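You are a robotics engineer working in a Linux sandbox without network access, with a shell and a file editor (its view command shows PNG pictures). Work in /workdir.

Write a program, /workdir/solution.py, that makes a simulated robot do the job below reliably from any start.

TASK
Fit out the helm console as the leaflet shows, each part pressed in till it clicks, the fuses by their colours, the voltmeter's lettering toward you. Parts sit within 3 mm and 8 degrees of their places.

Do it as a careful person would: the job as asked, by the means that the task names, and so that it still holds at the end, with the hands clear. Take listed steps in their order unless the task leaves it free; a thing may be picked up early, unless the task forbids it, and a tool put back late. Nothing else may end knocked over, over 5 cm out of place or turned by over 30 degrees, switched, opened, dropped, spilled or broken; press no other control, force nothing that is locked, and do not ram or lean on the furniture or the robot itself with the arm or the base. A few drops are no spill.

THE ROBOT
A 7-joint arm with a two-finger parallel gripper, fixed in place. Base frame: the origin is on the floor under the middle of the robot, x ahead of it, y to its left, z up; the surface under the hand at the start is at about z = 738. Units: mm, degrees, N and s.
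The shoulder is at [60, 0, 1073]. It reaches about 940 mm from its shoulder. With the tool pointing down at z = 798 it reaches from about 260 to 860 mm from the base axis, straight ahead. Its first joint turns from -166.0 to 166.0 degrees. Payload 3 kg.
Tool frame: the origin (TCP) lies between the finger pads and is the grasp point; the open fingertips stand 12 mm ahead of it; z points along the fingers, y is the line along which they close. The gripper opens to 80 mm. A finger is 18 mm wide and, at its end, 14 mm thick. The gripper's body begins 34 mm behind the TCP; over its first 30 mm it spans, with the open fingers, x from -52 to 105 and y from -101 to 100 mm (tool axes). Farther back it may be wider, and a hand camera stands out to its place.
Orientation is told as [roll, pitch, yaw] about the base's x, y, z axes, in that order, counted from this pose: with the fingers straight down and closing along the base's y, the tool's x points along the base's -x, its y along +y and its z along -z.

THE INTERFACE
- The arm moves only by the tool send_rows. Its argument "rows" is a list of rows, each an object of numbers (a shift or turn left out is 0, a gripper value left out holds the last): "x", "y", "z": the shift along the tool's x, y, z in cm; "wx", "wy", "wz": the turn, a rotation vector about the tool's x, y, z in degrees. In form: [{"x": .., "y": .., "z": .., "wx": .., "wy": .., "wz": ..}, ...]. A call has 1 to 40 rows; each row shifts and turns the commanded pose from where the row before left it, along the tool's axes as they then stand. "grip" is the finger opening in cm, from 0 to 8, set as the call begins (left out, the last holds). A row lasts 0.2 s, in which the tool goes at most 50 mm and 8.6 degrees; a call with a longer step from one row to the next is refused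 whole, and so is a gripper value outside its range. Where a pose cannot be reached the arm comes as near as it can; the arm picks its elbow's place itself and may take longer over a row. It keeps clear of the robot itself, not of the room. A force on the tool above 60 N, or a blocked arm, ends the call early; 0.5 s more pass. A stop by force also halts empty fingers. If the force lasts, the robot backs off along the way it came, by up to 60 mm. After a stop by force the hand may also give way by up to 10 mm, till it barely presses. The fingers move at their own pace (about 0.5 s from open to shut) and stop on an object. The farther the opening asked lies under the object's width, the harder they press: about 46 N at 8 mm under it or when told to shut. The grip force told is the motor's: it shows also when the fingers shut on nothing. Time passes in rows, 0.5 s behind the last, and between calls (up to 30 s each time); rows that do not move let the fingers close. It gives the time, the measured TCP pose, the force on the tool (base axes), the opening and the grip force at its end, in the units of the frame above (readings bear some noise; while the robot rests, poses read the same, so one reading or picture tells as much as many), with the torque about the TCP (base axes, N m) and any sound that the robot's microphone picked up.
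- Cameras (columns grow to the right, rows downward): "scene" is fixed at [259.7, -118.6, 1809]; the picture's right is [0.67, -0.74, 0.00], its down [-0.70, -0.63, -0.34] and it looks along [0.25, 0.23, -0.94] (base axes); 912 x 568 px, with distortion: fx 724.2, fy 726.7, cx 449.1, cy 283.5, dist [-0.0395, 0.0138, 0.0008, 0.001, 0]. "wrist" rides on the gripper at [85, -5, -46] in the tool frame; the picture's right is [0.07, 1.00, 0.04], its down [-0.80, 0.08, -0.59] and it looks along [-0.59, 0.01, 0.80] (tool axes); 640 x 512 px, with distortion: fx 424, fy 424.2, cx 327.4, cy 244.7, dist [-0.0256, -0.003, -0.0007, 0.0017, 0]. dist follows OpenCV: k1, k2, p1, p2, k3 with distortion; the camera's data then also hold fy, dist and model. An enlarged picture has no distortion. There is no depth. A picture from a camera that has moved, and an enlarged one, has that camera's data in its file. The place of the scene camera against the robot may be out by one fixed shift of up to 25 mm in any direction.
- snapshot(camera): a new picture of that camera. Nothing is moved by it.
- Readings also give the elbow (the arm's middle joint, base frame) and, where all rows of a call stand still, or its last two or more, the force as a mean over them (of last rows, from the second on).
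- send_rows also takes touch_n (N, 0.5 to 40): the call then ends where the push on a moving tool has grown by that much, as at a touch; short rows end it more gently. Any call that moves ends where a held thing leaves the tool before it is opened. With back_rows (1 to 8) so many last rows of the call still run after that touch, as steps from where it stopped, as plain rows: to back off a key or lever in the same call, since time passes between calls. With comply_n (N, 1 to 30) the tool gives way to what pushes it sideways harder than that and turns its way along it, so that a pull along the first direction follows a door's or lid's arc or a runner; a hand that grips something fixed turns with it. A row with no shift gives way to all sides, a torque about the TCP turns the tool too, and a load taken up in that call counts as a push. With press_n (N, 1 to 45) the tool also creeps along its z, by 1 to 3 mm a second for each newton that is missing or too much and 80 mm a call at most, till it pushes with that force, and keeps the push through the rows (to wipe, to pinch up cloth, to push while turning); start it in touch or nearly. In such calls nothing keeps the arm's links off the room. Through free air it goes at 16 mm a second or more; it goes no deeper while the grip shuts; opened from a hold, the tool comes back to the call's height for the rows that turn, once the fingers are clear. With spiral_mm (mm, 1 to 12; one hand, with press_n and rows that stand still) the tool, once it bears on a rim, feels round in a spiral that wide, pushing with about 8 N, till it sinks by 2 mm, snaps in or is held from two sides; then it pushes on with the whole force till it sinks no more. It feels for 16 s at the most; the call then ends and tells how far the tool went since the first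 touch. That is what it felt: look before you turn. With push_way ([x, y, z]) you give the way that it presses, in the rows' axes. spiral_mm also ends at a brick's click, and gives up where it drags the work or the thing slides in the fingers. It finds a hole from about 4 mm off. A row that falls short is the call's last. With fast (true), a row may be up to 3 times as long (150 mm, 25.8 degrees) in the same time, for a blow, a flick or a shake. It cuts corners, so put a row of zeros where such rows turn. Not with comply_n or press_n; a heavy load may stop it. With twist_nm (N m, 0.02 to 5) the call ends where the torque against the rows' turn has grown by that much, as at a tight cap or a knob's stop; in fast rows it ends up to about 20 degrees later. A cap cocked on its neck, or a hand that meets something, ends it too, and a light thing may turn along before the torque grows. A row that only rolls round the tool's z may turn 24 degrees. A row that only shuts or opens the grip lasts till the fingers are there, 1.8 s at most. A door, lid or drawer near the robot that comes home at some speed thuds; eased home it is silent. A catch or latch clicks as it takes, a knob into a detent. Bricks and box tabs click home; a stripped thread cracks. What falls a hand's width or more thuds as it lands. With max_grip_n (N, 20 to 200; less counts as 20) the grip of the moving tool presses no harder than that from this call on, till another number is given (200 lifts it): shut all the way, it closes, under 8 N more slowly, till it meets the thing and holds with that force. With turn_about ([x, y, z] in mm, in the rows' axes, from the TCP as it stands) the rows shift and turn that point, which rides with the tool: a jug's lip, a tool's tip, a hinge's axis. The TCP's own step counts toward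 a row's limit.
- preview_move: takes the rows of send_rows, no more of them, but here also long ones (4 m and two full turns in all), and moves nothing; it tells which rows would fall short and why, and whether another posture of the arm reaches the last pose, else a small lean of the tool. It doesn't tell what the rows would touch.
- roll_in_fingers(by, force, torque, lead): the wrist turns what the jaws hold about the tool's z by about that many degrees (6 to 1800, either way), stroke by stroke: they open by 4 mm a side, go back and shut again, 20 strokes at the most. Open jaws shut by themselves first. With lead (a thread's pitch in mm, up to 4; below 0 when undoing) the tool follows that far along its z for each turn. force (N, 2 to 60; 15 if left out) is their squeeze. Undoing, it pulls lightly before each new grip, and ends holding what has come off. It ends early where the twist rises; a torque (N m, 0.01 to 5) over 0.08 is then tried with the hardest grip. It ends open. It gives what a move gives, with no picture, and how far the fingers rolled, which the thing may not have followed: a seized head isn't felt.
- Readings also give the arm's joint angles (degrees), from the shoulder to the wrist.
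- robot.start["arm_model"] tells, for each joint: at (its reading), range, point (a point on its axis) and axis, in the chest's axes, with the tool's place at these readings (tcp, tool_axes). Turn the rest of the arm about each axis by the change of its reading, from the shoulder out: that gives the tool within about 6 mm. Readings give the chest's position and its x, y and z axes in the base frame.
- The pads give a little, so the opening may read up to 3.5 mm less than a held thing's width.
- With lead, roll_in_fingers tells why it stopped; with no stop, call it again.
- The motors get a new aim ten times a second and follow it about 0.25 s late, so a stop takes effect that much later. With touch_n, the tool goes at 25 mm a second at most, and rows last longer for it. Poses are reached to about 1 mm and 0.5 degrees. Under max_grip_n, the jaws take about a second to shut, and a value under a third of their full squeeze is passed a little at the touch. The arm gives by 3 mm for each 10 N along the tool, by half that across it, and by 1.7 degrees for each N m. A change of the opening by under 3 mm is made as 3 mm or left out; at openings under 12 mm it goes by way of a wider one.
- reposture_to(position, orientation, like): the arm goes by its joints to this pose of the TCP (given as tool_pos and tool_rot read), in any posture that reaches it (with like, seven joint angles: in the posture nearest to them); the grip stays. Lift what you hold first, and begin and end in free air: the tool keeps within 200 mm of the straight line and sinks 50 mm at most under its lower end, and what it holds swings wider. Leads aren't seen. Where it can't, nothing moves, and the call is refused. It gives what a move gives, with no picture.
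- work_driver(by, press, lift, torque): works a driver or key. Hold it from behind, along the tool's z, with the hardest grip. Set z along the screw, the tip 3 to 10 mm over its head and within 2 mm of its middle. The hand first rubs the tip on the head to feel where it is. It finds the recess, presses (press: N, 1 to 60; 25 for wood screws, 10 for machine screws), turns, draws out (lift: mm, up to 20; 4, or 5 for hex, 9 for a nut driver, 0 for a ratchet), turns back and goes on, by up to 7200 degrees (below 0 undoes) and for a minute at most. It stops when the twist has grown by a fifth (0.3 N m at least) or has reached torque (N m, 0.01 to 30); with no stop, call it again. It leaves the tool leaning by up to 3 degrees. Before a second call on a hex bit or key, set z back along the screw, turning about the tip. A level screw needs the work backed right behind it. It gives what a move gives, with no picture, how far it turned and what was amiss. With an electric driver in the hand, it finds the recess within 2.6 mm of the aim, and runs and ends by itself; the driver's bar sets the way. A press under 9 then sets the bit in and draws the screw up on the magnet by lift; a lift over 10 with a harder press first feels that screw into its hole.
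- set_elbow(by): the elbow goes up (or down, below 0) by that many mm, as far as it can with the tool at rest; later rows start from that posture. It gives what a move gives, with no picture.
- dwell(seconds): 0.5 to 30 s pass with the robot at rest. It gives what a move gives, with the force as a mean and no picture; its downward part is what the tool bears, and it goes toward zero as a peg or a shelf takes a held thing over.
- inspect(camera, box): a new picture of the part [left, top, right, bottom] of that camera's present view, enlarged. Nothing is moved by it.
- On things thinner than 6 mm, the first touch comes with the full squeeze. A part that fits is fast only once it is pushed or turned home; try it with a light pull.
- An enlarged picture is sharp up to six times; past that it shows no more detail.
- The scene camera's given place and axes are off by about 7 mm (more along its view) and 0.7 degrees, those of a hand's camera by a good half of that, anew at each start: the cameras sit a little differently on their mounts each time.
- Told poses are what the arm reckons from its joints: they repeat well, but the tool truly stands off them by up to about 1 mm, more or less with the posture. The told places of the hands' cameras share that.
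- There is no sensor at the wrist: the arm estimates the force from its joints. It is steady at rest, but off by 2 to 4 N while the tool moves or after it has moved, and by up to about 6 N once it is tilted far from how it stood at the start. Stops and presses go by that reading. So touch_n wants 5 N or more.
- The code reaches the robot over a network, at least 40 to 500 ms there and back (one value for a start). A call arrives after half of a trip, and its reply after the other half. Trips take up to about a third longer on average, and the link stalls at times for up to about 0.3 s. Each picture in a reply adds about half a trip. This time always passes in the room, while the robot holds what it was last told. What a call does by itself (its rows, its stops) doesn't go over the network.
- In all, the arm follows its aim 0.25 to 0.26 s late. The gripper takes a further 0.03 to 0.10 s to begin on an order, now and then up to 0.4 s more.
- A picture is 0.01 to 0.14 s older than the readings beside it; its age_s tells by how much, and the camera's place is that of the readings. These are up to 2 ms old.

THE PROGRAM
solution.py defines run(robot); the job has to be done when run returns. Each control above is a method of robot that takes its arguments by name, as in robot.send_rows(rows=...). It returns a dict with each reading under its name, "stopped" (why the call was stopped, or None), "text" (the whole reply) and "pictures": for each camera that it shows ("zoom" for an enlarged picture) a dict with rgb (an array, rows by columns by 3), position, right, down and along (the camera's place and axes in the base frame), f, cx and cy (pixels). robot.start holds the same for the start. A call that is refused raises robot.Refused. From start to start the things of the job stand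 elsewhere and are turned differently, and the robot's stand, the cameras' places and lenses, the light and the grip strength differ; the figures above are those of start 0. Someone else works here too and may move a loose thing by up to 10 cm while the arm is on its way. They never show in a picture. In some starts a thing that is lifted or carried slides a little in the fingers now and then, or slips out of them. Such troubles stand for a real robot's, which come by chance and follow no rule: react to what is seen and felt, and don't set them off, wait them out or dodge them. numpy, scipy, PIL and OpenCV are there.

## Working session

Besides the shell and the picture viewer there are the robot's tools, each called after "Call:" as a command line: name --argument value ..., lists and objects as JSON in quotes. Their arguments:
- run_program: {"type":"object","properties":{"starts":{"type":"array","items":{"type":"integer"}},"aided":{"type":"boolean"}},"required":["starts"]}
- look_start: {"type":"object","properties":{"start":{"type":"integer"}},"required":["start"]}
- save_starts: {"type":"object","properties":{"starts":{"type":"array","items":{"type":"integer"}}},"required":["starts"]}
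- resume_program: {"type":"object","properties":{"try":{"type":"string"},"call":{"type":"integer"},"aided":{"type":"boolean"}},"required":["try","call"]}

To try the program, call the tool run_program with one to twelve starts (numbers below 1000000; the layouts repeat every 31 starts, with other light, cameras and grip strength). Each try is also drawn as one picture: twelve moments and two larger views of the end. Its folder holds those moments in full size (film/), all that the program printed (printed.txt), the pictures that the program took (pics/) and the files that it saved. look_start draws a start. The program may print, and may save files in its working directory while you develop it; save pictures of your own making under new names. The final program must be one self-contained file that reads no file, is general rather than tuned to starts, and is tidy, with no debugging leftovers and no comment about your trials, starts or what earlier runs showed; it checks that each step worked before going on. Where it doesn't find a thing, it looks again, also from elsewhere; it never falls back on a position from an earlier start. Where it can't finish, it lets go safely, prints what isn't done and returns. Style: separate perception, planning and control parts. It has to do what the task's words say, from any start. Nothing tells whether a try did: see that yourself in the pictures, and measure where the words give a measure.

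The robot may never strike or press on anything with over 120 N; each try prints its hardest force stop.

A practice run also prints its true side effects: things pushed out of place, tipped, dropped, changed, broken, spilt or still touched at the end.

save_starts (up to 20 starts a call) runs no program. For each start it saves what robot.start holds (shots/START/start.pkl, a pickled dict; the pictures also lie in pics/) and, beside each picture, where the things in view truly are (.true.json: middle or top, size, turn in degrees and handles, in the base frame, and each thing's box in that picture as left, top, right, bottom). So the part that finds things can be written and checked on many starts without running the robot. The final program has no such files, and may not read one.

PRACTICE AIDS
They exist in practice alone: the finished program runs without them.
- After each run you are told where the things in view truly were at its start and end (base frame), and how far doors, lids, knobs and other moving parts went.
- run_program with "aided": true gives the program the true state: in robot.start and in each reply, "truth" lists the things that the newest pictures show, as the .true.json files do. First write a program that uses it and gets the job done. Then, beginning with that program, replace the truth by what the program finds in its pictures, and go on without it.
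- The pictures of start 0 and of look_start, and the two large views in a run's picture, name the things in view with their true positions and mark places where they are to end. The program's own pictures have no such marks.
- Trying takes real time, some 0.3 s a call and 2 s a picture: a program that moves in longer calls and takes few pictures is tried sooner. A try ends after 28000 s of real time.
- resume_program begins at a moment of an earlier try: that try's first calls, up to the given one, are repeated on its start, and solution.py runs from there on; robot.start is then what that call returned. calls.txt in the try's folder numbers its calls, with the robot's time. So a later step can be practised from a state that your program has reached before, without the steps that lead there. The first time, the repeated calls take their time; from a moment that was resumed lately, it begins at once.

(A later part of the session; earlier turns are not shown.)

```bash
cd /workdir; cat src/b_kit.py; cat src/c_vision.py; cat dev/load.py
```

```text
from a_geometry import *  # BUILD-DROP


# ======================================================================================
# The kit at its nominal size; its true scale is measured on the console
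# ======================================================================================

PANEL = (276, 196, 40)      # the console's frame: middle of the panel, x right, y back, z up
FUSE_BLOCK, MAIN_SWITCH, METER_HOLE, OUTLET_HOLE = (-52, 62), (-14, -2), (-92, 3), (97, -57)
FUSE_SLOTS = [(-100 + 24 * k, 62) for k in range(5)]
RELAY_SOCKETS = [(56, 62), (108, 62)]
POSTS = {'red': (56, 3), 'black': (108, 3)}
ROCKER_HOLES = [(-105 + 46 * k, -57) for k in range(4)]
COLOUR_MARKS = [rectangle(16, 4.1, 12.1, (x, 50.1)) for x, _ in FUSE_SLOTS]
CUT_OUTS = ([rectangle(21.8, 37.8, 0, at) for at in ROCKER_HOLES]
            + [rectangle(46.8, 27.2, 0, METER_HOLE), circle(30, 0, OUTLET_HOLE)])
CONSOLE = Shape(
    [block(*PANEL[:2], -PANEL[2], 0), block(40, 36, 0, 13, MAIN_SWITCH),
     block(138, 38, 0, 2.2, FUSE_BLOCK), block(128, 28, 2.2, 12, FUSE_BLOCK)]
    + [block(32, 32, 0, 12, at) for at in RELAY_SOCKETS]
    + [barrel((26, 0), (26, 6), at=at) for at in POSTS.values()]
    + [barrel((6, 6), (6, 20), (4, 21), at=at) for at in POSTS.values()],
    CUT_OUTS + COLOUR_MARKS)
FEET = Shape([block(16, 24, -40, -35, (x, y)) for x in (-146, 146) for y in (-69, 69)])
LEAFLET_SIZE, LEAFLET_LEAN = (424, 304), turn(X, -30)
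LEAFLET = Shape([apply(LEAFLET_LEAN, block(LEAFLET_SIZE[0], 2, 0, LEAFLET_SIZE[1]))])
CARD_SLOTS = [(-60 + 30 * k, 0, 12.3) for k in range(5)]


def spigot(width, depth, length, lead):
    """A box below z = 0 whose lower end is chamfered."""
    return np.vstack([block(width, depth, lead - length, 0),
                      rectangle(width - 3, depth - 3, -length)])


@dataclass(eq=False)
class Kind:
    """A kind of part. Its frame lies on its seat when it is fitted, with z up.

    holds: (axis along which the fingers close, solid that they take or None for the whole).
    finger_floor: how low the fingers may reach on the part while it is being fitted.
    entry: how far it travels from the seat's rim till it is home.
    lead: how far it has to sink from the seat's rim to count as entered.
    play: about how far off its seat it may be aimed and still go in.
    spins: its turns about z that look the same (0 for a round part).
    soft: whether it squashes in a hard grip.
    bladed: whether it goes stiffly from the very mouth of its seat.
    """
    name: str
    shape: Shape
    colours: tuple
    holds: tuple = ()
    finger_floor: float = 0
    entry: float = 0
    lead: float = 0
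    play: float = 1.2
    spins: int = 2
    soft: bool = False
    bladed: bool = False

    def scaled(self, factor):
        return replace(self, shape=self.shape.scaled(factor), entry=self.entry * factor,
                       lead=self.lead * factor, finger_floor=self.finger_floor * factor)

    def twins(self):
        count = self.spins or 12
        return [turn(Z, 360 * k / count) for k in range(count)]

    @property
    def squeeze(self):
        """The force with which the fingers may hold it."""
        return 22 if self.soft else 200

    @property
    def lettered(self):
        """Whether it has to stand face up before one can see which way round it is."""
        return self.spins == 1

    @property
    def stands(self):
        """Whether its lower end is wide enough to stand on."""
        foot = self.shape.points[self.shape.points[:, 2] < self.shape.low[2] + 0.1]
        return np.ptp(foot[:, :2], axis=0).min() > 4

    def rests(self):
        """The poses in which the part can lie on a level surface at z = 0, upright first."""
        solids = self.shape.solids
        weight = np.average([(s.min(0) + s.max(0)) / 2 for s in solids], axis=0,
                            weights=[ConvexHull(s).volume for s in solids])
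        points = np.vstack(solids) - weight
        planes = ConvexHull(points).equations
        downs = [-Z]
        for *down, offset in planes[np.argsort(-planes[:, 3])]:
            across = np.linalg.svd([down])[2][1:]
            feet = (points[points @ down + offset > -0.03] @ across.T).astype(np.float32)
            if cv2.pointPolygonTest(cv2.convexHull(feet), (0, 0), True) < 0.5 or -offset > 50:
                continue
            if not self.spins:
                down = np.array([np.hypot(*down[:2]), 0, down[2]])
            if all(angle_between(twin[:3, :3] @ down, known) > 20
                   for twin in self.twins() for known in downs):
                downs.append(down)
        poses = [turn(np.cross(Z, d) if abs(d[2]) < 0.999 else Y, angle_between(d, -Z))
                 for d in downs]
        return [shift(-apply(p, self.shape.middle)[:2], -apply(p, self.shape.points)[:, 2].min())
                @ p for p in poses]


KINDS = [
    Kind('fuse', Shape([block(4.45, 18.5, 0, 10.45, radius=0.4),
                        block(5.35, 19.1, 10.45, 12.4, radius=0.4)]
                       + [block(0.85, 5.3, -6.6, 0, (0, y)) for y in (-4.7, 4.7)]),
         ('red', 'yellow', 'green', 'blue'), ((1, 0), (0, 0), (2, None)), -1.8, 6.6, 2.3,
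         bladed=True),
    Kind('cover', Shape([block(134.6, 34.6, 0, 27.8)], [rectangle(80, 10, 27.9)]),
         ('clear',), ((1, 0), (2, None)), 11, 9.8, 6.2, play=0.55),
    Kind('relay', Shape([block(27.8, 27.8, 0, 24.8, radius=1.2)]
                        + [block(6.25, 0.85, -10.6, 0, (x, y)) for x in (-6, 6) for y in (-8, 8)]),
         ('black',), ((1, 0), (0, 0), (2, None)), 3, 10.6, 2.6, bladed=True),
    Kind('switch grip', Shape([spigot(10.2, 16.3, 11.1, 2), barrel((32, 0), (32, 5)),
                               block(10, 32, 5, 21, radius=1.9)]),
         ('red',), ((0, 2), (1, 2), (2, None)), 6, 11.1, 4),
    Kind('voltmeter', Shape([spigot(45, 26, 18, 2.4), block(49.8, 30.8, 0, 11.1, radius=1.4)],
                            [rectangle(40, 17, 11.2, (0, 3.5))]),
         ('black',), ((1, 1), (0, 1), (2, None), (1, 0), (0, 0)), 2.2, 18, 5.5, spins=1),
    Kind('boot', Shape([barrel((21, 0), (21, 13), (19.7, 16.6), (17.8, 18.5), (13, 20))]),
         ('red', 'black'), ((1, 0), (2, None)), 4, 15, 5, play=0.55, spins=0, soft=True),
    Kind('rocker', Shape([spigot(20.2, 36.4, 24.3, 2.3), block(25, 46, 0, 2.9, radius=0.8),
                          block(20.5, 40.1, 2.9, 14.7, radius=3), block(12, 4, 14.7, 15.2)]),
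         ('red', 'black'), ((1, 2), (0, 2), (1, 0), (0, 0), (2, None)), 4.3, 24.3, 6),
    Kind('outlet', Shape([barrel((25.4, -25.7), (28.2, -23.3), (28.2, 0)),
                          barrel((37, 0), (37, 3)), barrel((31.3, 3), (31.3, 14.1))],
                         [circle(21, 14.1)]),
         ('black',), ((1, 2), (2, None), (1, 0)), 5, 25.7, 6, spins=0),
    Kind('fuse card', Shape([block(160, 44, 0, 12)]), ('white',)),
]


@dataclass(eq=False)
class Seat:
    """Where a part of some kind and colour belongs, in the console's frame."""
    kind: Kind
    colour: str
    place: np.ndarray
    part: 'Thing' = None    # what has been set into it
    done: bool = False      # whether that is pressed home
    regrasps: int = 0       # how often a part for it was laid down to be taken anew

    def __str__(self):
        return f'{self.colour} {self.kind.name}'

    def takes(self, part):
        return part.kind is self.kind and part.colour == self.colour


def leaflet_steps(kinds, scale, fuse_colours):
    """The seats, step by step as the leaflet lists them."""
    steps = [[('fuse', colour, at, 12) for colour, at in zip(fuse_colours, FUSE_SLOTS)][::-1],
             [('cover', 'clear', FUSE_BLOCK, 2.2)],
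             [('relay', 'black', at, 12) for at in RELAY_SOCKETS],
             [('switch grip', 'red', MAIN_SWITCH, 13), ('voltmeter', 'black', METER_HOLE, 0)],
             [('boot', colour, at, 6) for colour, at in POSTS.items()],
             [('rocker', colour, at, 0)
              for colour, at in zip(('black', 'black', 'black', 'red'), ROCKER_HOLES)],
             [('outlet', 'black', OUTLET_HOLE, 0)]]
    return [[Seat(kinds[name], colour, scale * np.array([*at, z])) for name, colour, at, z in step]
            for step in steps]
from b_kit import *  # BUILD-DROP


# ======================================================================================
# Perception: pictures, and fitting shapes to their edges
# ======================================================================================

class View:
    """A picture without lens distortion, and the camera's pose corrected by its mount error."""

    def __init__(self, picture, mount=np.eye(4), blockers=()):
        axes = np.column_stack([picture[name] for name in ('right', 'down', 'along')])
        self.told = pose_of(Rotation.from_matrix(axes).as_matrix(), picture['position'])
        self.pose = self.told @ mount
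        self.blockers = list(blockers)          # (shape, pose) of what may hide other things
        self.focal = np.array([picture['f'], picture.get('fy', picture['f'])])
        self.centre = np.array([picture['cx'], picture['cy']])
        self.rgb = np.ascontiguousarray(picture['rgb'], np.uint8)
        self.size = np.array(self.rgb.shape[1::-1])
        if picture.get('dist') is not None:
            lens = np.diag([*self.focal, 1])
            lens[:2, 2] = self.centre
            maps = cv2.initUndistortRectifyMap(lens, np.asarray(picture['dist'], float), None,
                                               lens, self.rgb.shape[1::-1], cv2.CV_32F)
            self.rgb = cv2.remap(self.rgb, *maps, cv2.INTER_CUBIC, borderMode=cv2.BORDER_REPLICATE)
        self.smooth = cv2.GaussianBlur(self.rgb.astype(np.float32), (0, 0), 0.9)

    @property
    def eye(self):
        return self.pose[:3, 3]

    def project(self, points):
        local = apply(inverse(self.pose), points)
        return local[..., :2] / np.maximum(local[..., 2:], 1) * self.focal + self.centre

    def on_level(self, pixels, z):
        """Where the rays of these pixels meet the level z."""
        flat = (np.asarray(pixels, float) - self.centre) / self.focal
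        rays = flat @ self.pose[:3, :2].T + self.pose[:3, 2]
        return self.eye + rays * (z - self.eye[2]) / np.minimum(rays[..., 2:], -1e-3)

    def pixels_per_mm(self, point):
        return self.focal[0] / max((point - self.eye) @ self.pose[:3, 2], 60)

    def shows(self, points):
        """Which points lie in the picture and behind none of its blockers."""
        pixels = self.project(points)
        shown = np.all((pixels > 3) & (pixels < self.size - 4), axis=-1)
        for shape, pose in self.blockers:
            back = inverse(pose)
            shown[shown] = ~shape.hides(apply(back, points[shown]), apply(back, self.eye))
        return shown

    def sample(self, pixels):
        """Colours at a grid (rows x columns x 2) of pixel places."""
        return cv2.remap(self.smooth, pixels.astype(np.float32), None, cv2.INTER_LINEAR,
                         borderMode=cv2.BORDER_REPLICATE)

    def slopes(self, pixels, normals, reach):
        """Colour slope along each normal, at whole pixels from -reach - 1 to reach + 1."""
        grid = pixels[:, None] + normals[:, None] * np.arange(-reach - 2, reach + 3)[:, None]
        along = normals[:, None, ::-1] * (1, -1)
        profile = sum(self.sample(grid + k * along) for k in (-2, 0, 2)) / 3
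        return np.linalg.norm(profile[:, 2:] - profile[:, :-2], axis=2) / 2


class EdgeMatch:
    """A shape's visible edge samples, each paired with the likeliest picture edge near it.

    offsets: how far off the picture's edge lies (mm); weights: how clear it is (0 to 1);
    ways: the shift of the sample in space that follows a unit offset.
    """

    def __init__(self, view, shape, pose, reach, count, scale=1.0):
        samples = shape.seen_edges(apply(inverse(pose), view.eye) / scale, count)
        points, directions = shape.edge_points(*samples)
        points, directions = apply(pose, points * scale), directions @ pose[:3, :3].T
        shown = view.shows(points)
        self.points, directions = points[shown], directions[shown]
        self.share_shown = shown.mean() if len(shown) else 0.0
        self.offsets, self.weights, self.ways = np.zeros(0), np.zeros(0), np.zeros((0, 3))
        self.pixel = 1.0
        if not shown.any():
            return
        self.pixel = 1 / view.pixels_per_mm(self.points.mean(0))
        pixels = view.project(self.points)
        normals = unit(view.project(self.points + 0.1 * directions) - pixels)[:, ::-1] * (-1, 1)
        self.ways = self.pixel * 10 * np.column_stack(
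            [np.sum((view.project(self.points + 0.1 * axis) - pixels) * normals, axis=1)
             for axis in (X, Y, Z)])
        span = max(2, int(round(reach / self.pixel)))
        slope = view.slopes(pixels, normals, span)
        before, at, after = slope[:, :-2], slope[:, 1:-1], slope[:, 2:]
        steps = np.arange(-span, span + 1)
        clearness = np.where((at >= before) & (at > after) & (at > 1.5), at / (at + 5), 0)
        best = np.arange(len(at)), (clearness * np.exp(-0.7 * (steps / span) ** 2)).argmax(1)
        curve = np.minimum(before[best] - 2 * at[best] + after[best], -1e-6)
        self.weights = clearness[best]
        fine = np.clip(0.5 * (before[best] - after[best]) / curve, -0.5, 0.5)
        self.offsets = (steps[best[1]] + fine) * self.pixel

    def effects(self, pivot, axes):
        """Change of the offsets per mm of shift and degree of turn about the given axes."""
        levers = np.radians(np.cross(self.points - pivot, self.ways))
        return np.hstack([self.ways @ axes, levers @ axes])

    def agreement(self, tolerance):
        """The share of the samples that lie on a clear edge."""
        if not len(self.offsets):
            return 0.0
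        near = np.exp(-0.5 * (self.offsets / max(tolerance, self.pixel)) ** 2)
        return float(np.mean(near * np.clip((self.weights - 0.25) / 0.25, 0, 1)))


def robust_step(effects, matches, reach, drift, spread):
    """The change of the unknowns that best explains the offsets, outliers aside."""
    offsets = np.hstack([m.offsets for m in matches])
    weights = np.hstack([m.weights for m in matches])
    noise = max(0.2 * reach, 0.4 * np.mean([m.pixel for m in matches]))
    step = np.zeros(len(drift))
    for width in (4, 3, 2, 1.5, 1, 1):
        trust = weights / (1 + ((offsets - effects @ step) / (width * noise)) ** 2) ** 2
        weighted = effects.T * trust / (3 * noise) ** 2
        step = np.linalg.solve(weighted @ effects + np.diag(spread ** -2.0),
                               weighted @ offsets - drift / spread ** 2)
    return step


def fit_pose(view, shape, pose, spread, reaches, axes=np.eye(3), count=240, pivot=None):
    """Refines a pose on a picture's edges; gives it with its agreement (0 to 1).

    spread: how far the pose may be off along and about the axes; reaches: how far to look for
    edges in each round.
    """
    spread, drift = np.maximum(spread, 1e-3), np.zeros(6)
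    pivot = apply(inverse(pose), pivot) if pivot is not None else shape.middle
    for reach in reaches:
        match, middle = EdgeMatch(view, shape, pose, reach, count), apply(pose, pivot)
        if len(match.offsets) < 8:
            return pose, 0.0
        step = robust_step(match.effects(middle, axes), [match], reach, drift, spread)
        drift += step
        change = twist(np.hstack([axes @ step[:3], axes @ step[3:]]))
        pose = shift(middle) @ change @ shift(-middle) @ pose
    return pose, EdgeMatch(view, shape, pose, 0.6, count).agreement(0.25)


class Plan:
    """A picture redrawn as seen from above, on a level rectangle about a frame's origin."""

    def __init__(self, view, frame, low, high, step):
        self.view, self.frame, self.low, self.step = view, frame, np.array(low, float), step
        xs, ys = (np.arange(a, b, step) for a, b in zip(low, high))
        self.places = np.dstack(np.meshgrid(xs, ys))
        pixels = view.project(self.to_space(self.places))
        self.rgb = view.sample(pixels)
        self.seen = np.all((pixels > 2) & (pixels < view.size - 3), axis=-1)
        for shape, pose in view.blockers:
            self.seen &= ~self.outline(shape, pose)

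    def to_space(self, places):
        return places @ self.frame[:3, :2].T + self.frame[:3, 3]

    def to_cells(self, points):
        """Where points in space appear in the plan, as (column, row)."""
        eye = self.view.eye
        drop = np.maximum(eye[2] - points[..., 2:], 5)
        level = eye + (points - eye) * (eye[2] - self.frame[2, 3]) / drop
        return (apply(inverse(self.frame), level)[..., :2] - self.low) / self.step

    def outline(self, shape, pose):
        """The cells that a shape covers."""
        mask = np.zeros(self.rgb.shape[:2], np.uint8)
        cells = np.clip(self.to_cells(apply(pose, shape.points)) * 4, -3e4, 3e4)
        ends = np.cumsum([len(solid) for solid in shape.solids])
        for corners in np.split(cells.round().astype(np.int32), ends)[:-1]:
            cv2.fillConvexPoly(mask, cv2.convexHull(corners), 1, shift=2)
        return mask > 0


# ======================================================================================
# Perception: the console
# ======================================================================================

ROUGH_TABLE_Z = 738         # as the task gives it; the true height is measured


def console_pattern(scale, step):
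    """The panel from above: light, with dark holes and blocks."""
    half = np.array(PANEL[:2]) / 2 - 2
    pattern = np.ones((2 * half[::-1]).astype(int), np.float32)
    for shade, rings in ((0.25, CONSOLE.solids[1:]), (0.0, CUT_OUTS)):
        for ring in rings:
            corners = (ring[:, :2] + half).astype(np.int32)
            cv2.fillConvexPoly(pattern, cv2.convexHull(corners), shade)
    return cv2.resize(pattern, None, fx=scale / step, fy=scale / step, interpolation=cv2.INTER_AREA)


def find_console(view, table_z):
    """Seeks the console in a picture; gives its pose and scale, or None."""
    step, half = 5.0, 450
    middle = view.on_level(view.centre, table_z + PANEL[2])
    plan = Plan(view, shift(middle), (-half, -half), (half + 1, half + 1), step / 2)
    grey = plan.rgb.mean(2)
    grey = cv2.GaussianBlur(np.where(plan.seen, grey, np.median(grey)), (0, 0), 1.2)[::2, ::2]
    grey = grey + 2.0 * (np.indices(grey.shape).sum(0) % 2).astype(np.float32)
    patterns = {scale: console_pattern(scale, step) for scale in (0.88, 0.94, 1.0, 1.06, 1.12)}
    found = []
    for yaw in range(0, 360, 4):
        spin = cv2.getRotationMatrix2D((half / step, half / step), yaw, 1)
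        turned = cv2.warpAffine(grey, spin, grey.shape, borderMode=cv2.BORDER_REFLECT)
        for scale, pattern in patterns.items():
            _, score, _, corner = cv2.minMaxLoc(
                cv2.matchTemplate(turned, pattern, cv2.TM_CCOEFF_NORMED))
            place = (corner + (np.array(pattern.shape[::-1]) - 1) / 2) * step - half
            found.append((score, shift(middle) @ turn(Z, yaw) @ shift(place, 0), scale))
    score, pose, scale = max(found, key=lambda f: f[0])
    if score < 0.45:
        return None
    pose, scale, _, agreement = calibrate([view], pose, scale, (8, 6, 4, 3, 2))
    return (pose, scale) if agreement > 0.45 else None


def calibrate(views, pose, scale, reaches):
    """Fits the console's pose and scale and the camera's mount error to several pictures."""
    spread = np.array([30, 30, 8, 0.05, 0.05, 10, 3, 3, 6, 0.4, 0.4, 0.4, 0.1])
    drift = np.zeros(13)
    drift[6:12] = difference(np.eye(4), inverse(views[0].told) @ views[0].pose)
    for reach in reaches:
        matches, effects = [], []
        for view in views:
            view.pose = view.told @ twist(drift[6:12])
            match = EdgeMatch(view, CONSOLE, pose, reach, 900, scale)
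            growth = np.sum(match.ways * (match.points - pose[:3, 3]), axis=1) / scale
            effects.append(np.c_[match.effects(pose[:3, 3], np.eye(3)),
                                 -match.effects(view.eye, view.pose[:3, :3]), growth])
            matches.append(match)
        step = robust_step(np.vstack(effects), matches, reach, drift, spread)
        drift += step
        pose, scale = nudged(pose, step[:6]), scale + step[12]
    return pose, scale, twist(drift[6:12]), min(m.agreement(0.4) for m in matches)
import sys; sys.path.insert(0,'/workdir/src')
import glob,json,pickle,time,re
from g_arm import *
from d_things import *
from PIL import Image
from mont import mont
np.set_printoptions(suppress=True,precision=2,linewidth=170)
def load_pic(f):
    d=json.load(open(f[:-4]+'.json')); d['rgb']=np.array(Image.open(f).convert('RGB')); return d
def load_run(r):
    console,scale,mount,cam=pickle.load(open(r+'/cal.pkl','rb'))
    out=[]
    for f in sorted(glob.glob(r+'/pics/*.png')):
        if 'scene' in f: continue
        v=View(load_pic(f),mount); v.blockers=[(finger_shape(80),v.told@inverse(cam))]; v.name=f.split('/')[-1][:-4]; out.append(v)
    return console,scale,[v for v in out if 'wrist' in v.name],[v for v in out if 'zoom' in v.name]
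RUNS=sorted(glob.glob('/workdir/runs/009_*')+glob.glob('/workdir/runs/010_*'))
def draw(im,view,shape,pose,col=(0,255,0),n=500):
    p,_=shape.edge_points(*shape.seen_edges(apply(inverse(pose),view.eye),n)); p=apply(pose,p)
    for u in view.project(p[view.shows(p)]): cv2.circle(im,(u*8).round().astype(int),6,col,-1,cv2.LINE_AA,3)
    return im
```

```bash
cd /workdir; cat src/h_job.py; W=150 dev/lg 066_start297 0 60 | head -70; ls runs/066_start297/pics | head -70 | tr '\n' ' '
```

```text
from g_arm import *  # BUILD-DROP
from f_grasps import *  # BUILD-DROP


# ======================================================================================
# Control: looking over the bench
# ======================================================================================

# Eye and target in the console's frame, and the camera's spin
HIGH_VIEWS = [((0, -40, 400), (0, 0, 0), 0), ((-40, -40, 330), (0, 0, 0), -80),
              ((-70, -70, 190), (-20, 0, 0), -35), ((70, -70, 190), (20, 0, 0), 35),
              ((40, -40, 330), (0, 0, 0), 80)]
LOW_VIEWS = [((130, 0, 80), (-30, 0, 0), 90), ((0, -150, 80), (0, 10, 0), 0),
             ((-130, 0, 80), (30, 0, 0), -90)]
ROOM_VIEWS = [((-60, -120, 420), (-420, 0, -40), 0), ((0, -120, 400), (0, 260, 20), 0),
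              ((60, -120, 420), (380, 0, -40), 0)]


class Scout:
    """Carries the camera about, to measure the console and the room and to find the parts."""

    def __init__(self, arm):
        self.arm, self.bench, self.first_guess = arm, None, None

    def motion(self):
        return Motion(self.arm.model, Obstacles.of(self.bench) if self.bench else self.first_guess)

    def travel(self, posture):
        """Goes to a posture by a clear route."""
        route = self.motion().route(self.arm.joints, posture, self.arm.gap, self.arm.load())
        try:
            if route is None:
                raise NoWay('no clear way was found')
            for stop in route:
                self.arm.swing(stop)
        except NoWay:
            self.arm.model.barred.append(posture)
            raise

    def look(self, eye, target, spin=0.0):
        """A picture of a target from as near a wanted place as the arm gets, or None."""
        postures = self.motion().viewpoints(self.arm.camera, target, np.linalg.norm(eye - target),
                                            eye - target, spin)
        for posture in itertools.islice(postures, 6):
            with contextlib.suppress(NoWay):
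                self.travel(posture)
                return self.arm.look()
        return None

    def stand_back(self, bearing):
        """Holds the hand high and near the robot, with the camera facing a bearing."""
        tool = (shift(self.arm.model.shoulder[:2], ROUGH_TABLE_Z + 430) @ turn(Z, bearing)
                @ shift(400, 0, 0) @ turn(Y, 12) @ TOOL_DOWN)
        for posture in self.arm.model.postures(tool)[:1]:
            with contextlib.suppress(NoWay):
                self.arm.swing(posture)

    def sightings(self):
        """The console's rough pose and scale, as seen from one bearing after another."""
        scene, shoulder = View(self.arm.robot.start['pictures']['scene']), self.arm.model.shoulder
        aim = heading(scene.on_level(scene.centre, ROUGH_TABLE_Z) - shoulder)
        self.stand_back(heading(self.arm.pose[:3, 3] - shoulder))
        for side in (0, 15, -15, 30, -30, 45):
            self.stand_back(aim + side)
            if found := find_console(self.arm.look(), ROUGH_TABLE_Z):
                yield found

    def measure_bench(self):
        """Finds the console, calibrates the camera on it and measures the room."""
        def pictures(wanted):
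            views = [self.look(apply(console, eye), apply(console, target), spin)
                     for eye, target, spin in wanted]
            return [view for view in views if view]

        for console, scale in self.sightings():
            self.first_guess = Obstacles(console[2, 3] - PANEL[2], [
                box_around(CONSOLE.points * scale, console),
                box_around(block(700, 300, -PANEL[2], 220, (0, 340)), console)])
            if len(views := pictures(HIGH_VIEWS)) < 3:
                continue
            console, scale, mount, agreement = calibrate(
                views, console, scale, (24, 20, 16, 12, 10, 8, 6, 4, 3, 2, 1, 1))
            if agreement > 0.62:
                self.arm.mount = mount
                console, scale, self.arm.mount, _ = calibrate(
                    views + pictures(LOW_VIEWS), console, scale, (4, 3, 2, 2, 1.5, 1, 1))
                self.bench = Bench(console, scale, views + pictures(ROOM_VIEWS))
                return
        raise Setback('the console was not found')

    def scan(self, point, height=300, aside=(0, 0)):
        """Looks down on a point of the table and takes note of what lies there."""
        target = np.array([*point[:2], self.bench.table_z])
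        view = self.look(target + self.bench.table[:3, :3] @ (*aside, height), target)
        if view:
            self.bench.update(view, self.arm.look)

    def survey(self, height=400, aside=(0, 0)):
        """The scans that cover the table patch by patch."""
        room, spacing = self.bench.room, 0.7 * height
        low, high = room.low + spacing / 2, room.high - (spacing / 2, 270)
        xs, ys = (np.linspace(a, b, round((b - a) / spacing) + 1) for a, b in zip(low, high))
        return [(apply(self.bench.table, (x, y, 0)), height, aside)
                for column, x in enumerate(xs) for y in ys[::-1 if column % 2 else 1]]

    def search(self, seat):
        """Seeks a missing part: all over the table, among the doubtful things, then closer."""
        def second_looks():
            for thing in list(self.bench.loose):
                if thing.score < SURE or thing.kind is seat.kind or not thing.kind.holds:
                    thing.score = thing.sight = 0.0
                    yield thing.middle, 240

        scans = itertools.chain(self.survey(400, (-60, 60)), second_looks(),
                                self.survey(280, (60, 0)))
        self.bench.sought = seat
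        while self.bench.is_short_of(seat) and (scan := next(scans, None)):
            self.scan(*scan)
        self.bench.sought = None

    def find_stray(self, seat):
        """Seeks a missing part on the console."""
        first = self.bench.first_view
        view = self.look(first.eye, first.on_level(first.centre, self.bench.console[2, 3]))
        return view and self.bench.stray(view, seat)


# ======================================================================================
# Control: taking, carrying and pressing in one part
# ======================================================================================

class Fitter:
    """Carries out the planner's moves, checking each step by eye and by feel."""

    TAPS = 14

    def __init__(self, arm, scout):
        self.arm, self.scout, self.bench = arm, scout, scout.bench
        self.down = None        # gravity in tool axes when the held part was last seen

    def back_out(self):
        self.arm.move(shift(PICK_HOVER * way_out(self.arm.aim)) @ self.arm.aim, 5)

    def let_go(self, opening):
        """Releases the held part, backs out and makes sure that it has stayed behind."""
        arm, held = self.arm, self.arm.held
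        arm.release(opening)
        self.back_out()
        arm.grip(0, held.kind.squeeze)
        if arm.gap > 1:
            arm.hold(held)
            raise Setback('the part has clung to the fingers')

    def hover_over(self, thing, posture, opening):
        """Brings the hand over a part and makes sure that the part is still there."""
        arm, bench = self.arm, self.bench
        arm.grip(opening)
        self.scout.travel(posture)
        bench.update(arm.look(), arm.look)
        if thing not in bench.loose or not bench.confirm(thing, arm.look):
            raise Setback('the part is not as it was seen')

    def reach(self, tool):
        """Feels its way in to a tool pose at a part."""
        if self.arm.move(shift(25 * way_out(tool)) @ tool, 5, touch_n=8):
            self.arm.move(tool, 3, touch_n=7)
        if apart(self.arm.pose, tool)[0] > 2.5:
            self.back_out()
            raise Setback('the fingers met something')

    def check_close_by(self, thing, seat):
        """Makes sure that the part between the open fingers is still there and suits its seat."""
        seen = thing.middle
        sight_line = unit(seen - (self.arm.pose @ self.arm.camera)[:3, 3])
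        if not (self.bench.confirm(thing, self.arm.look) and seat.takes(thing)
                and np.linalg.norm(np.cross(thing.middle - seen, sight_line)) < 3):
            self.back_out()
            raise Setback('from close by, the part is not as it was seen')

    def draw(self, way):
        """Sets the fingertips down on the part that lies under them, and draws it along a way."""
        arm = self.arm
        missed = arm.rise(-20, 1.5, touch_n=6)
        if missed or apply(arm.pose, finger_points(0))[:, 2].min() < self.bench.table_z + 2:
            self.back_out()
            raise Setback('the fingertips missed the part')
        bend = 7 * arm.model.give(arm.joints, Z)
        arm.move(nudged(arm.aim, -bend), 1)
        arm.move(shift(way) @ arm.aim, 5, touch_n=20)
        arm.move(nudged(arm.aim, 2 * bend), 2)

    def drag(self, thing, drag):
        arm, bench, seen = self.arm, self.bench, thing.middle
        self.hover_over(thing, drag.posture, 0)
        tool = shift(thing.middle - seen) @ drag.tool
        if drag.rakes:
            self.reach(tool)
            slack = 5 * unit(drag.way)
            arm.move(shift(drag.way + slack) @ tool, 5, touch_n=15)
            arm.move(shift(-slack) @ arm.aim, 5)
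        else:
            self.reach(shift(0, 0, 12) @ tool)
            self.draw(drag.way)
        drawn = difference(tool, arm.pose)[:3]
        self.back_out()
        bench.loose.remove(thing)
        self.scout.scan(thing.middle + drawn)
        if any(other.kind is thing.kind and np.linalg.norm(other.middle - thing.middle) < 12
               for other in bench.loose):
            raise Setback('the part did not come along')

    def take(self, planner, carry):
        arm, thing, grasp = self.arm, planner.thing, carry.grasp
        self.hover_over(thing, carry.pick.posture, carry.pick.opening)
        stop = planner.renewed().on_table(thing.pose, grasp, margin=0.7)
        if not stop:
            raise Setback('there is no room for the hand')
        arm.grip(stop.opening)
        tool, pose = thing.pose @ grasp.tool, thing.pose
        self.reach(shift(0, 0, 3 * grasp.on_table) @ tool)
        self.check_close_by(thing, planner.seat)
        if grasp.on_table:
            arm.rise(-10, 1, touch_n=6)
            pose = shift(0, 0, arm.pose[2, 3] - tool[2, 3]) @ pose
        arm.grip(0, thing.kind.squeeze)
        if not (-8 if thing.kind.soft else -4) < arm.gap - grasp.width < 1.5 or arm.gap < 0.7:
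            arm.release(stop.opening)
            self.back_out()
            raise Setback('the grasp missed')
        error = difference(np.eye(4), inverse(arm.pose) @ pose @ grasp.tool) * (1, 0, 1, 0, 1, 0)
        self.bench.loose.remove(thing)
        arm.hold(Thing(thing.kind, thing.shape, twist(error) @ inverse(grasp.tool), thing.colour))
        self.down = None
        self.check_hold()
        arm.rise(10, 5)
        arm.move(shift(PICK_HOVER * way_out(tool)) @ tool, 5)

    def pluck(self, thing, pickup):
        """Lifts a stray part off the console, by feel."""
        arm = self.arm
        arm.grip(pickup.pick.opening)
        self.scout.travel(pickup.pick.posture)
        if arm.move(shift(0, 0, 30) @ pickup.tool, 5, touch_n=8):
            arm.move(shift(0, 0, -8) @ pickup.tool, 1.5, touch_n=6)
        arm.grip(0, thing.kind.squeeze)
        if arm.gap < 0.7 or not arm.rise(PICK_HOVER, 3, touch_n=12):
            arm.release(pickup.pick.opening)
            self.back_out()
            raise Setback('the stray part did not come')
        arm.hold(replace(thing, pose=inverse(pickup.grasp.tool)))

    def feel_hold(self):
        if not self.arm.holds():
            raise Setback('the part slipped out of the fingers')

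    def check_hold(self):
        """Looks how the part lies in the fingers now; tells whether that could be seen."""
        arm, held, down = self.arm, self.arm.held, -self.arm.pose[2, :3]
        self.feel_hold()
        view = arm.look(apply(arm.pose, held.middle), held.shape.radius + 5, past_load=False)
        view.blockers += self.bench.blockers()
        shape = squeezed(held, arm.gap) if held.kind.soft else held.shape
        downs = () if self.down is None else np.linspace(self.down, down, 3)
        pose, agreement = fit_in_hand(view, shape, arm.pose @ held.pose, arm.pose, downs)
        self.down = down
        if agreement > 0.5:
            held.pose = inverse(arm.pose) @ pose
        return agreement > 0.5

    def set_down(self, stop):
        arm, bench, held = self.arm, self.bench, self.arm.held
        self.scout.travel(stop.posture)
        if self.check_hold():
            bench.update(arm.look(), arm.look)
        tool, obstacles = stop.pose @ inverse(held.pose), Obstacles.of(bench)
        if obstacles.gap(apply(tool, finger_points(round(stop.opening)))) < 0:
            raise Setback('something lies where the part was to be set down')
        if arm.move(shift(0, 0, 10) @ tool, 5, touch_n=8):
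            arm.move(shift(0, 0, -6) @ tool, 1.5, touch_n=6)
        self.feel_hold()
        self.let_go(stop.opening)

    def sight_console(self):
        """The shift from the console as it is known to the console as the camera sees it from
        here, which cancels the arm's error."""
        view, bench = self.arm.look(), self.bench
        view.blockers += [(thing.shape, thing.pose) for thing in bench.fitted]
        pose, agreement = fit_pose(view, bench.shape, bench.console, (1, 1, 0.7, 0.1, 0.1, 0.2),
                                   (2.5, 1.5, 1, 0.7), count=1500, pivot=self.arm.pose[:3, 3])
        return pose @ inverse(bench.console) if agreement > 0.4 else np.eye(4)

    def line_up(self, planner, grasp):
        """Brings the held part over its seat; gives the stop there and the tool's pose at home."""
        held = self.arm.held
        for _ in range(4):
            if np.any(np.greater(apart(held.pose, inverse(grasp.tool)), (2.5, 4))):
                grasp = replace(grasp, tool=inverse(held.pose))
            if not (stop := planner.at_seat(grasp)):
                break
            self.scout.travel(stop.posture)
            correction, before = self.sight_console(), held.pose
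            self.check_hold()
            if np.all(np.less(apart(held.pose, before), (2.5, 4))):
                return stop, correction @ stop.pose @ inverse(held.pose)
        raise Setback('the part has slid too far in the fingers')

    def tap(self, home, proud):
        """Lowers the held part onto its seat; gives how far over home it comes to bear."""
        arm, kind, clicks = self.arm, self.arm.held.kind, self.arm.clicks
        rim = home[2, 3] + kind.entry
        if arm.move(shift(0, 0, kind.entry + 8) @ home, 5, touch_n=9):
            arm.move(shift(0, 0, proud - 1) @ home, 1.5, touch_n=7)
        if arm.clicks == clicks:
            arm.push(14, rim - kind.lead - 1)
        if arm.clicks == clicks and kind.bladed and rim - kind.lead < arm.pose[2, 3] < rim - 0.5:
            arm.push(46, rim - kind.lead - 0.5)
        self.feel_hold()
        return 0 if arm.clicks > clicks else arm.pose[2, 3] - home[2, 3]

    def feel_in(self, planner, grasp):
        """Taps with the held part along a widening spiral till it sinks below its seat's rim.

        Gives the stop there and the tool's pose at home.
        """
        kind, missed = planner.kind, []
        spots = [apply(turn(Z, 137.5 * k), kind.play * np.sqrt(k) * X) for k in range(self.TAPS)]
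        for _ in range(self.TAPS):
            (stop, home), spot = self.line_up(planner, grasp), spots.pop(0)
            height = self.tap(shift(spot) @ home, stop.proud)
            missed = sorted(missed + [(height, spot)], key=lambda tap: tap[0])
            rim = min(missed[-2][0] + 0.3, kind.entry + 1) if len(missed) > 2 else kind.entry
            if height < rim - kind.lead:
                return stop, home
            if missed[0][0] < rim - kind.lead:      # the rim lies higher than it seemed at first
                spots.insert(0, missed.pop(0)[1])
            self.arm.rise(max(PLACE_HOVER - 12 - height, 5), 10)
        raise Setback('the part does not enter its seat')

    def insert(self, planner, grasp):
        """Sets the held part into its seat, and presses it as far home as the grasp allows."""
        arm, seat, held, clicks = self.arm, planner.seat, self.arm.held, self.arm.clicks
        stop, home = self.feel_in(planner, grasp)
        force = 17 if held.kind.soft else 46        # more would make it slide in the fingers
        if arm.clicks == clicks:
            arm.push(force, home[2, 3] + (stop.proud + 0.4 if stop.proud else -2.5))
        self.let_go(stop.opening)
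        seat.part = replace(held, pose=self.bench.console @ shift(seat.place))
        seat.done = arm.clicks > clicks

    def press(self, seat, pinch):
        """Presses a part home from straight above: pinched by its sides, which keeps it upright,
        or with the shut fingertips."""
        arm = self.arm
        stop = PartPlanner(arm.model, self.bench, seat.part, seat).to_press(arm.joints, pinch)
        if not stop:
            raise Setback('there is no room to press')
        arm.grip(stop.opening)
        self.scout.travel(stop.posture)
        home, clicks = self.sight_console() @ stop.pose, arm.clicks
        arm.move(shift(0, 0, seat.kind.entry + (-1 if pinch else 4)) @ home, 4, touch_n=8)
        if pinch:
            arm.grip(0, 20)
            arm.grip(0)
        is_there = not pinch or arm.gap > stop.opening / 3
        if is_there:
            arm.move(shift(0, 0, -2) @ home, 1.5, touch_n=7)
            if arm.clicks == clicks:
                arm.push(40 if seat.done else 52, home[2, 3] - 3)
        proud = arm.pose[2, 3] - home[2, 3]
        arm.release(stop.opening)
        self.back_out()
        if arm.clicks > clicks or (not pinch and abs(proud) < 1):
            seat.done = True
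        elif not is_there if pinch else proud < -2.5:
            seat.part, seat.done = None, False
            raise Setback('the part is not in its seat')

    def finish(self, seat):
        """Presses a part till it has clicked. A bladed part may sit proud or askew even then, and
        is set flush with the fingertips."""
        for _ in range(2):
            if not seat.done:
                self.press(seat, not seat.kind.stands)
        if seat.kind.bladed or not seat.done:
            self.press(seat, False)
        if not seat.done:
            seat.part = None
            raise Setback('it did not click')


# ======================================================================================
# Control: the job
# ======================================================================================

class Job:
    """Fills the seats in the leaflet's order, looking again and trying anew after a setback."""

    ATTEMPTS = 16

    def __init__(self, robot):
        self.arm, self.mishaps = Arm(robot), (Setback, robot.Refused)
        self.scout = Scout(self.arm)
        self.scout.measure_bench()
        self.bench, self.fitter = self.scout.bench, Fitter(self.arm, self.scout)
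        self.scans = self.scout.survey()        # the looks at the table that are due
        self.shunned = []                       # tool poses in which something has failed
        self.planned = None                     # the last move, and its planner

    def work(self):
        for step in self.bench.steps:
            for seat in step:
                self.fill(seat)
            if not all(seat.done for seat in step):
                return

    def fill(self, seat):
        for _ in range(self.ATTEMPTS):
            try:
                if seat.done or not self.attempt(seat):
                    return
            except self.mishaps as mishap:
                print(f'{seat}: {mishap}')

    def attempt(self, seat):
        """Makes one move towards filling a seat; tells whether there may be more to make."""
        self.free_hand()
        while self.scans:
            self.scout.scan(*self.scans.pop())
        if not seat.part:
            self.planned = self.plan(seat)
            if not self.planned:
                return False
            self.carry_out(*self.planned)
        if seat.part:
            self.fitter.finish(seat)
        return True

    def plan(self, seat):
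        """The next move for a seat, with its planner; or None."""
        self.scout.search(seat)
        if self.bench.is_short_of(seat) and (stray := self.scout.find_stray(seat)):
            planner = PartPlanner(self.arm.model, self.bench, stray, seat, self.shunned)
            if pickup := planner.off_console():
                return pickup, planner
        return next_move(self.arm.model, self.bench, seat, self.shunned)

    def carry_out(self, move, planner):
        fitter, thing = self.fitter, planner.thing
        try:
            if isinstance(move, Drag):
                fitter.drag(thing, move)
            elif not isinstance(move, Carry):
                fitter.pluck(thing, move)
            elif move.to_seat:
                fitter.take(planner, move)
                fitter.insert(planner, move.grasp)
            else:
                fitter.take(planner, move)
                fitter.set_down(move.place)
                planner.seat.regrasps += 1
                if thing.kind.lettered:
                    self.scans.append((move.place.pose[:3, 3],))
                else:
                    self.bench.lay(thing, move.place.pose)
        except self.mishaps:
            if self.arm.holds():
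                self.shunned.append(move.place.pose @ move.grasp.tool)
            elif planner.seat.takes(thing):
                self.shunned.append(move.tool)
                self.scans.append((thing.middle,))
                self.bench.loose = [other for other in self.bench.loose if other is not thing]
            raise

    def free_hand(self):
        """Puts a part that is still held down on the table, or notes where it was lost."""
        arm = self.arm
        if arm.holds():
            pickup, planner = self.planned
            stop = planner.renewed().put_aside(pickup.grasp) or pickup.pick
            self.scans.append((stop.pose[:3, 3],))
            self.fitter.set_down(stop)
        elif arm.held:
            arm.held = None
            self.scans.append((arm.pose[:3, 3],))
            arm.rise(40)

    def leave(self):
        """Lets go of all, and takes the hand clear."""
        arm, middle = self.arm, self.bench.console[:3, 3]
        with contextlib.suppress(*self.mishaps):
            self.free_hand()
        with contextlib.suppress(*self.mishaps):
            if arm.holds():
                arm.rise(self.bench.table_z - arm.pose[2, 3], 5, touch_n=6)
                self.fitter.let_go(arm.gap + 10)
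            self.scout.look(middle + 330 * Z, middle)

    def report(self):
        left = [str(seat) for seat in self.bench.seats if not seat.done]
        print('Not fitted: ' + ', '.join(left) if left else 'All parts are pressed home.')


def run(robot):
    try:
        job = Job(robot)
    except (Setback, robot.Refused) as mishap:
        print(f'Nothing is fitted: {mishap}')
        return
    try:
        job.work()
    finally:
        job.leave()
        job.report()
[1] repo [334.2 291. 1168.3] F [0.9 1.1 0.2] gap 80.1 
[2] CALIB 1 [573.2 396.2 777.6] 0.9784 [-0.03, 0.04, -0.2, 0.36, 0.18, 0.06] 0.81
[3] repo [605. 386.1 1095.9] F [1.4 1.5 0.] gap 80.1 
[5] repo [577.4 366.4 1029.7] F [0. -0.1 -1.] gap 80.1 
[7] repo [559.7 416.3 910.7] F [-1.4 0.5 0.4] gap 80.1 
[9] repo [586.3 382.7 911.1] F [0.2 0.2 0.1] gap 80.1 
[11] repo [537.1 398.5 1029.] F [-1.1 0.9 -0.6] gap 80.1 
[12] CALIB 5 [565.1 395.9 788.1] 0.9684 [1.43, -1.3, -7.81, 0.3, 0.55, 0.55] 0.68
[13] repo [575.9 378.9 877.] F [1.7 1.6 1.2] gap 80.1 
[15] repo [587.8 338.7 841.3] F [0.8 0.4 1.] gap 80.1 
[16] repo [537.3 368.1 877.4] F [3. 1.1 0.3] gap 80.1 
[18] repo [544.2 376.3 849.5] F [0.1 0.5 0.] gap 80.1 
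[19] repo [545.6 405. 1026.8] F [-0.7 1.2 0.] gap 80.1 
[20] repo [546.6 404.7 876.3] F [-0.7 0.4 1.1] gap 80.1 
[21] CALIB 8 [565.2 395.8 787.8] 0.9684 [1.15, -0.95, -7.53, 0.35, 0.6, 0.03] 0.54
[22] repo [432.9 458.4 1162.] F [0.9 1.9 -0.6] gap 80.1 
[24] repo [554.5 388.4 1162.1] F [1.4 1.2 -0.5] gap 80.1 
[26] repo [614.7 269.4 1154.9] F [-0.3 1.8 0.3] gap 80.1 
[27] SCAN [336. -118. -38.7] (400, (0, 0))
[28] repo [709.3 75.7 1060.1] F [0. 0.7 0.1] gap 80.1 
[30] ADD yellow fuse [217.2 -211.4 -36.4] 1.53 [1. 0. 0.]
[31] ADD green fuse [251.3 -164.5 -36.4] 1.75 [1. 0. 0.]
[32] ADD red fuse [275. -55.5 -36.5] 1.82 [1. 0. 0.]
[33] ADD red fuse [176.8 -150.5 -36.4] 1.52 [1. 0. 0.]
[34] ADD white fuse card [253.4 23.8 -32.9] 1.81 [-0. -0. 1.]
[35] ADD blue fuse [191.3 -77.4 -36.5] 1.73 [1. 0. 0.]
[36] ADD black boot [316.3 119.9 -29.1] 1.9 [0. 0. 1.]
[36] SCAN [336. 166. -38.8] (400, (0, 0))
[37] repo [818. 200.5 1037.9] F [1.7 0.4 1.4] gap 80.1 
[39] ADD None None [168.3 159.5 -16.3] 0.0 [45.3 133. 90.]
[39] SCAN [49.3 166. -38.8] (400, (0, 0))
[40] repo [689.5 416.2 1053.8] F [-0.6 0.7 2.] gap 80.1 
[42] ADD red switch grip [-123.9 128.3 -23.2] 1.77 [0. 0. 1.]
[43] ADD black rocker [-287.3 189.4 -27.3] 1.66 [-1. 0. 0.1]
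[43] SCAN [49.3 -118. -38.7] (400, (0, 0))
[44] repo [556.1 315. 1054.7] F [0.6 1.6 -0.4] gap 80.1 
[46] ADD black voltmeter [22.9 -186.9 -24.5] 1.87 [-0. -0. 1.]
[47] ADD black rocker [-141.5 -167.3 -27.2] 1.63 [-1. 0. 0.1]
[47] ADD None None [-166.5 12.6 -19.7] 0.0 [39. 25. 76.]
[47] SCAN [-237.3 -118. -38.7] (400, (0, 0))
[48] repo [337.4 543.8 1054.3] F [0.2 1.7 -0.3] gap 80.1 
[50] ADD black rocker [-260.2 -213.8 -27.2] 1.62 [-1. 0. 0.1]
[51] ADD black relay [-163.9 11.6 -25.3] 1.59 [1. -0. -0.]
[52] ADD red boot [-203.5 9.7 -29.1] 1.9 [0. 0. 1.]
[53] ADD red rocker [-355.6 -135.7 -27.2] 1.28 [-1. 0. 0.1]
[54] ADD black relay [-321.8 -32.2 -25.3] 1.76 [1. 0. 0.]
[54] SCAN [-237.3 166. -38.8] (400, (0, 0))
[55] repo [455.7 650. 1049.8] F [-0.4 -0.5 0.1] gap 80.1 
[57] ADD black outlet [-446.9 77.9 -19.5] 1.71 [0. -0. 1.]
[57] SCAN [-524. 166. -38.8] (400, (0, 0))
[58] repo [276.7 739.7 1014.2] F [-0.1 1.7 -1.] gap 80.1 
[60] ADD None None [-492. -1.7 -16.3] 0.0 [59. 39.4 90.]
000_scene.json 000_scene.png 000_wrist.json 000_wrist.png 002_wrist.json 002_wrist.png 005_wrist.json 005_wrist.png 007_wrist.json 007_wrist.png 009_wrist.json 009_wrist.png 012_wrist.json 012_wrist.png 014_wrist.json 014_wrist.png 017_wrist.json 017_wrist.png 020_wrist.json 020_wrist.png 026_wrist.json 026_wrist.png 028_wrist.json 028_wrist.png 031_wrist.json 031_wrist.png 033_wrist.json 033_wrist.png 036_wrist.json 036_wrist.png 037_zoom.json 037_zoom.png 038_zoom.json 038_zoom.png 039_zoom.json 039_zoom.png 040_zoom.json 040_zoom.png 041_zoom.json 041_zoom.png 042_zoom.json 042_zoom.png 043_zoom.json 043_zoom.png 046_wrist.json 046_wrist.png 047_zoom.json 047_zoom.png 049_wrist.json 049_wrist.png 050_zoom.json 050_zoom.png 051_zoom.json 051_zoom.png 054_wrist.json 054_wrist.png 055_zoom.json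 055_zoom.png 056_zoom.json 056_zoom.png 058_wrist.json 058_wrist.png 059_zoom.json 059_zoom.png 061_zoom.json 061_zoom.png 062_zoom.json 062_zoom.png 063_zoom.json 063_zoom.png 
```

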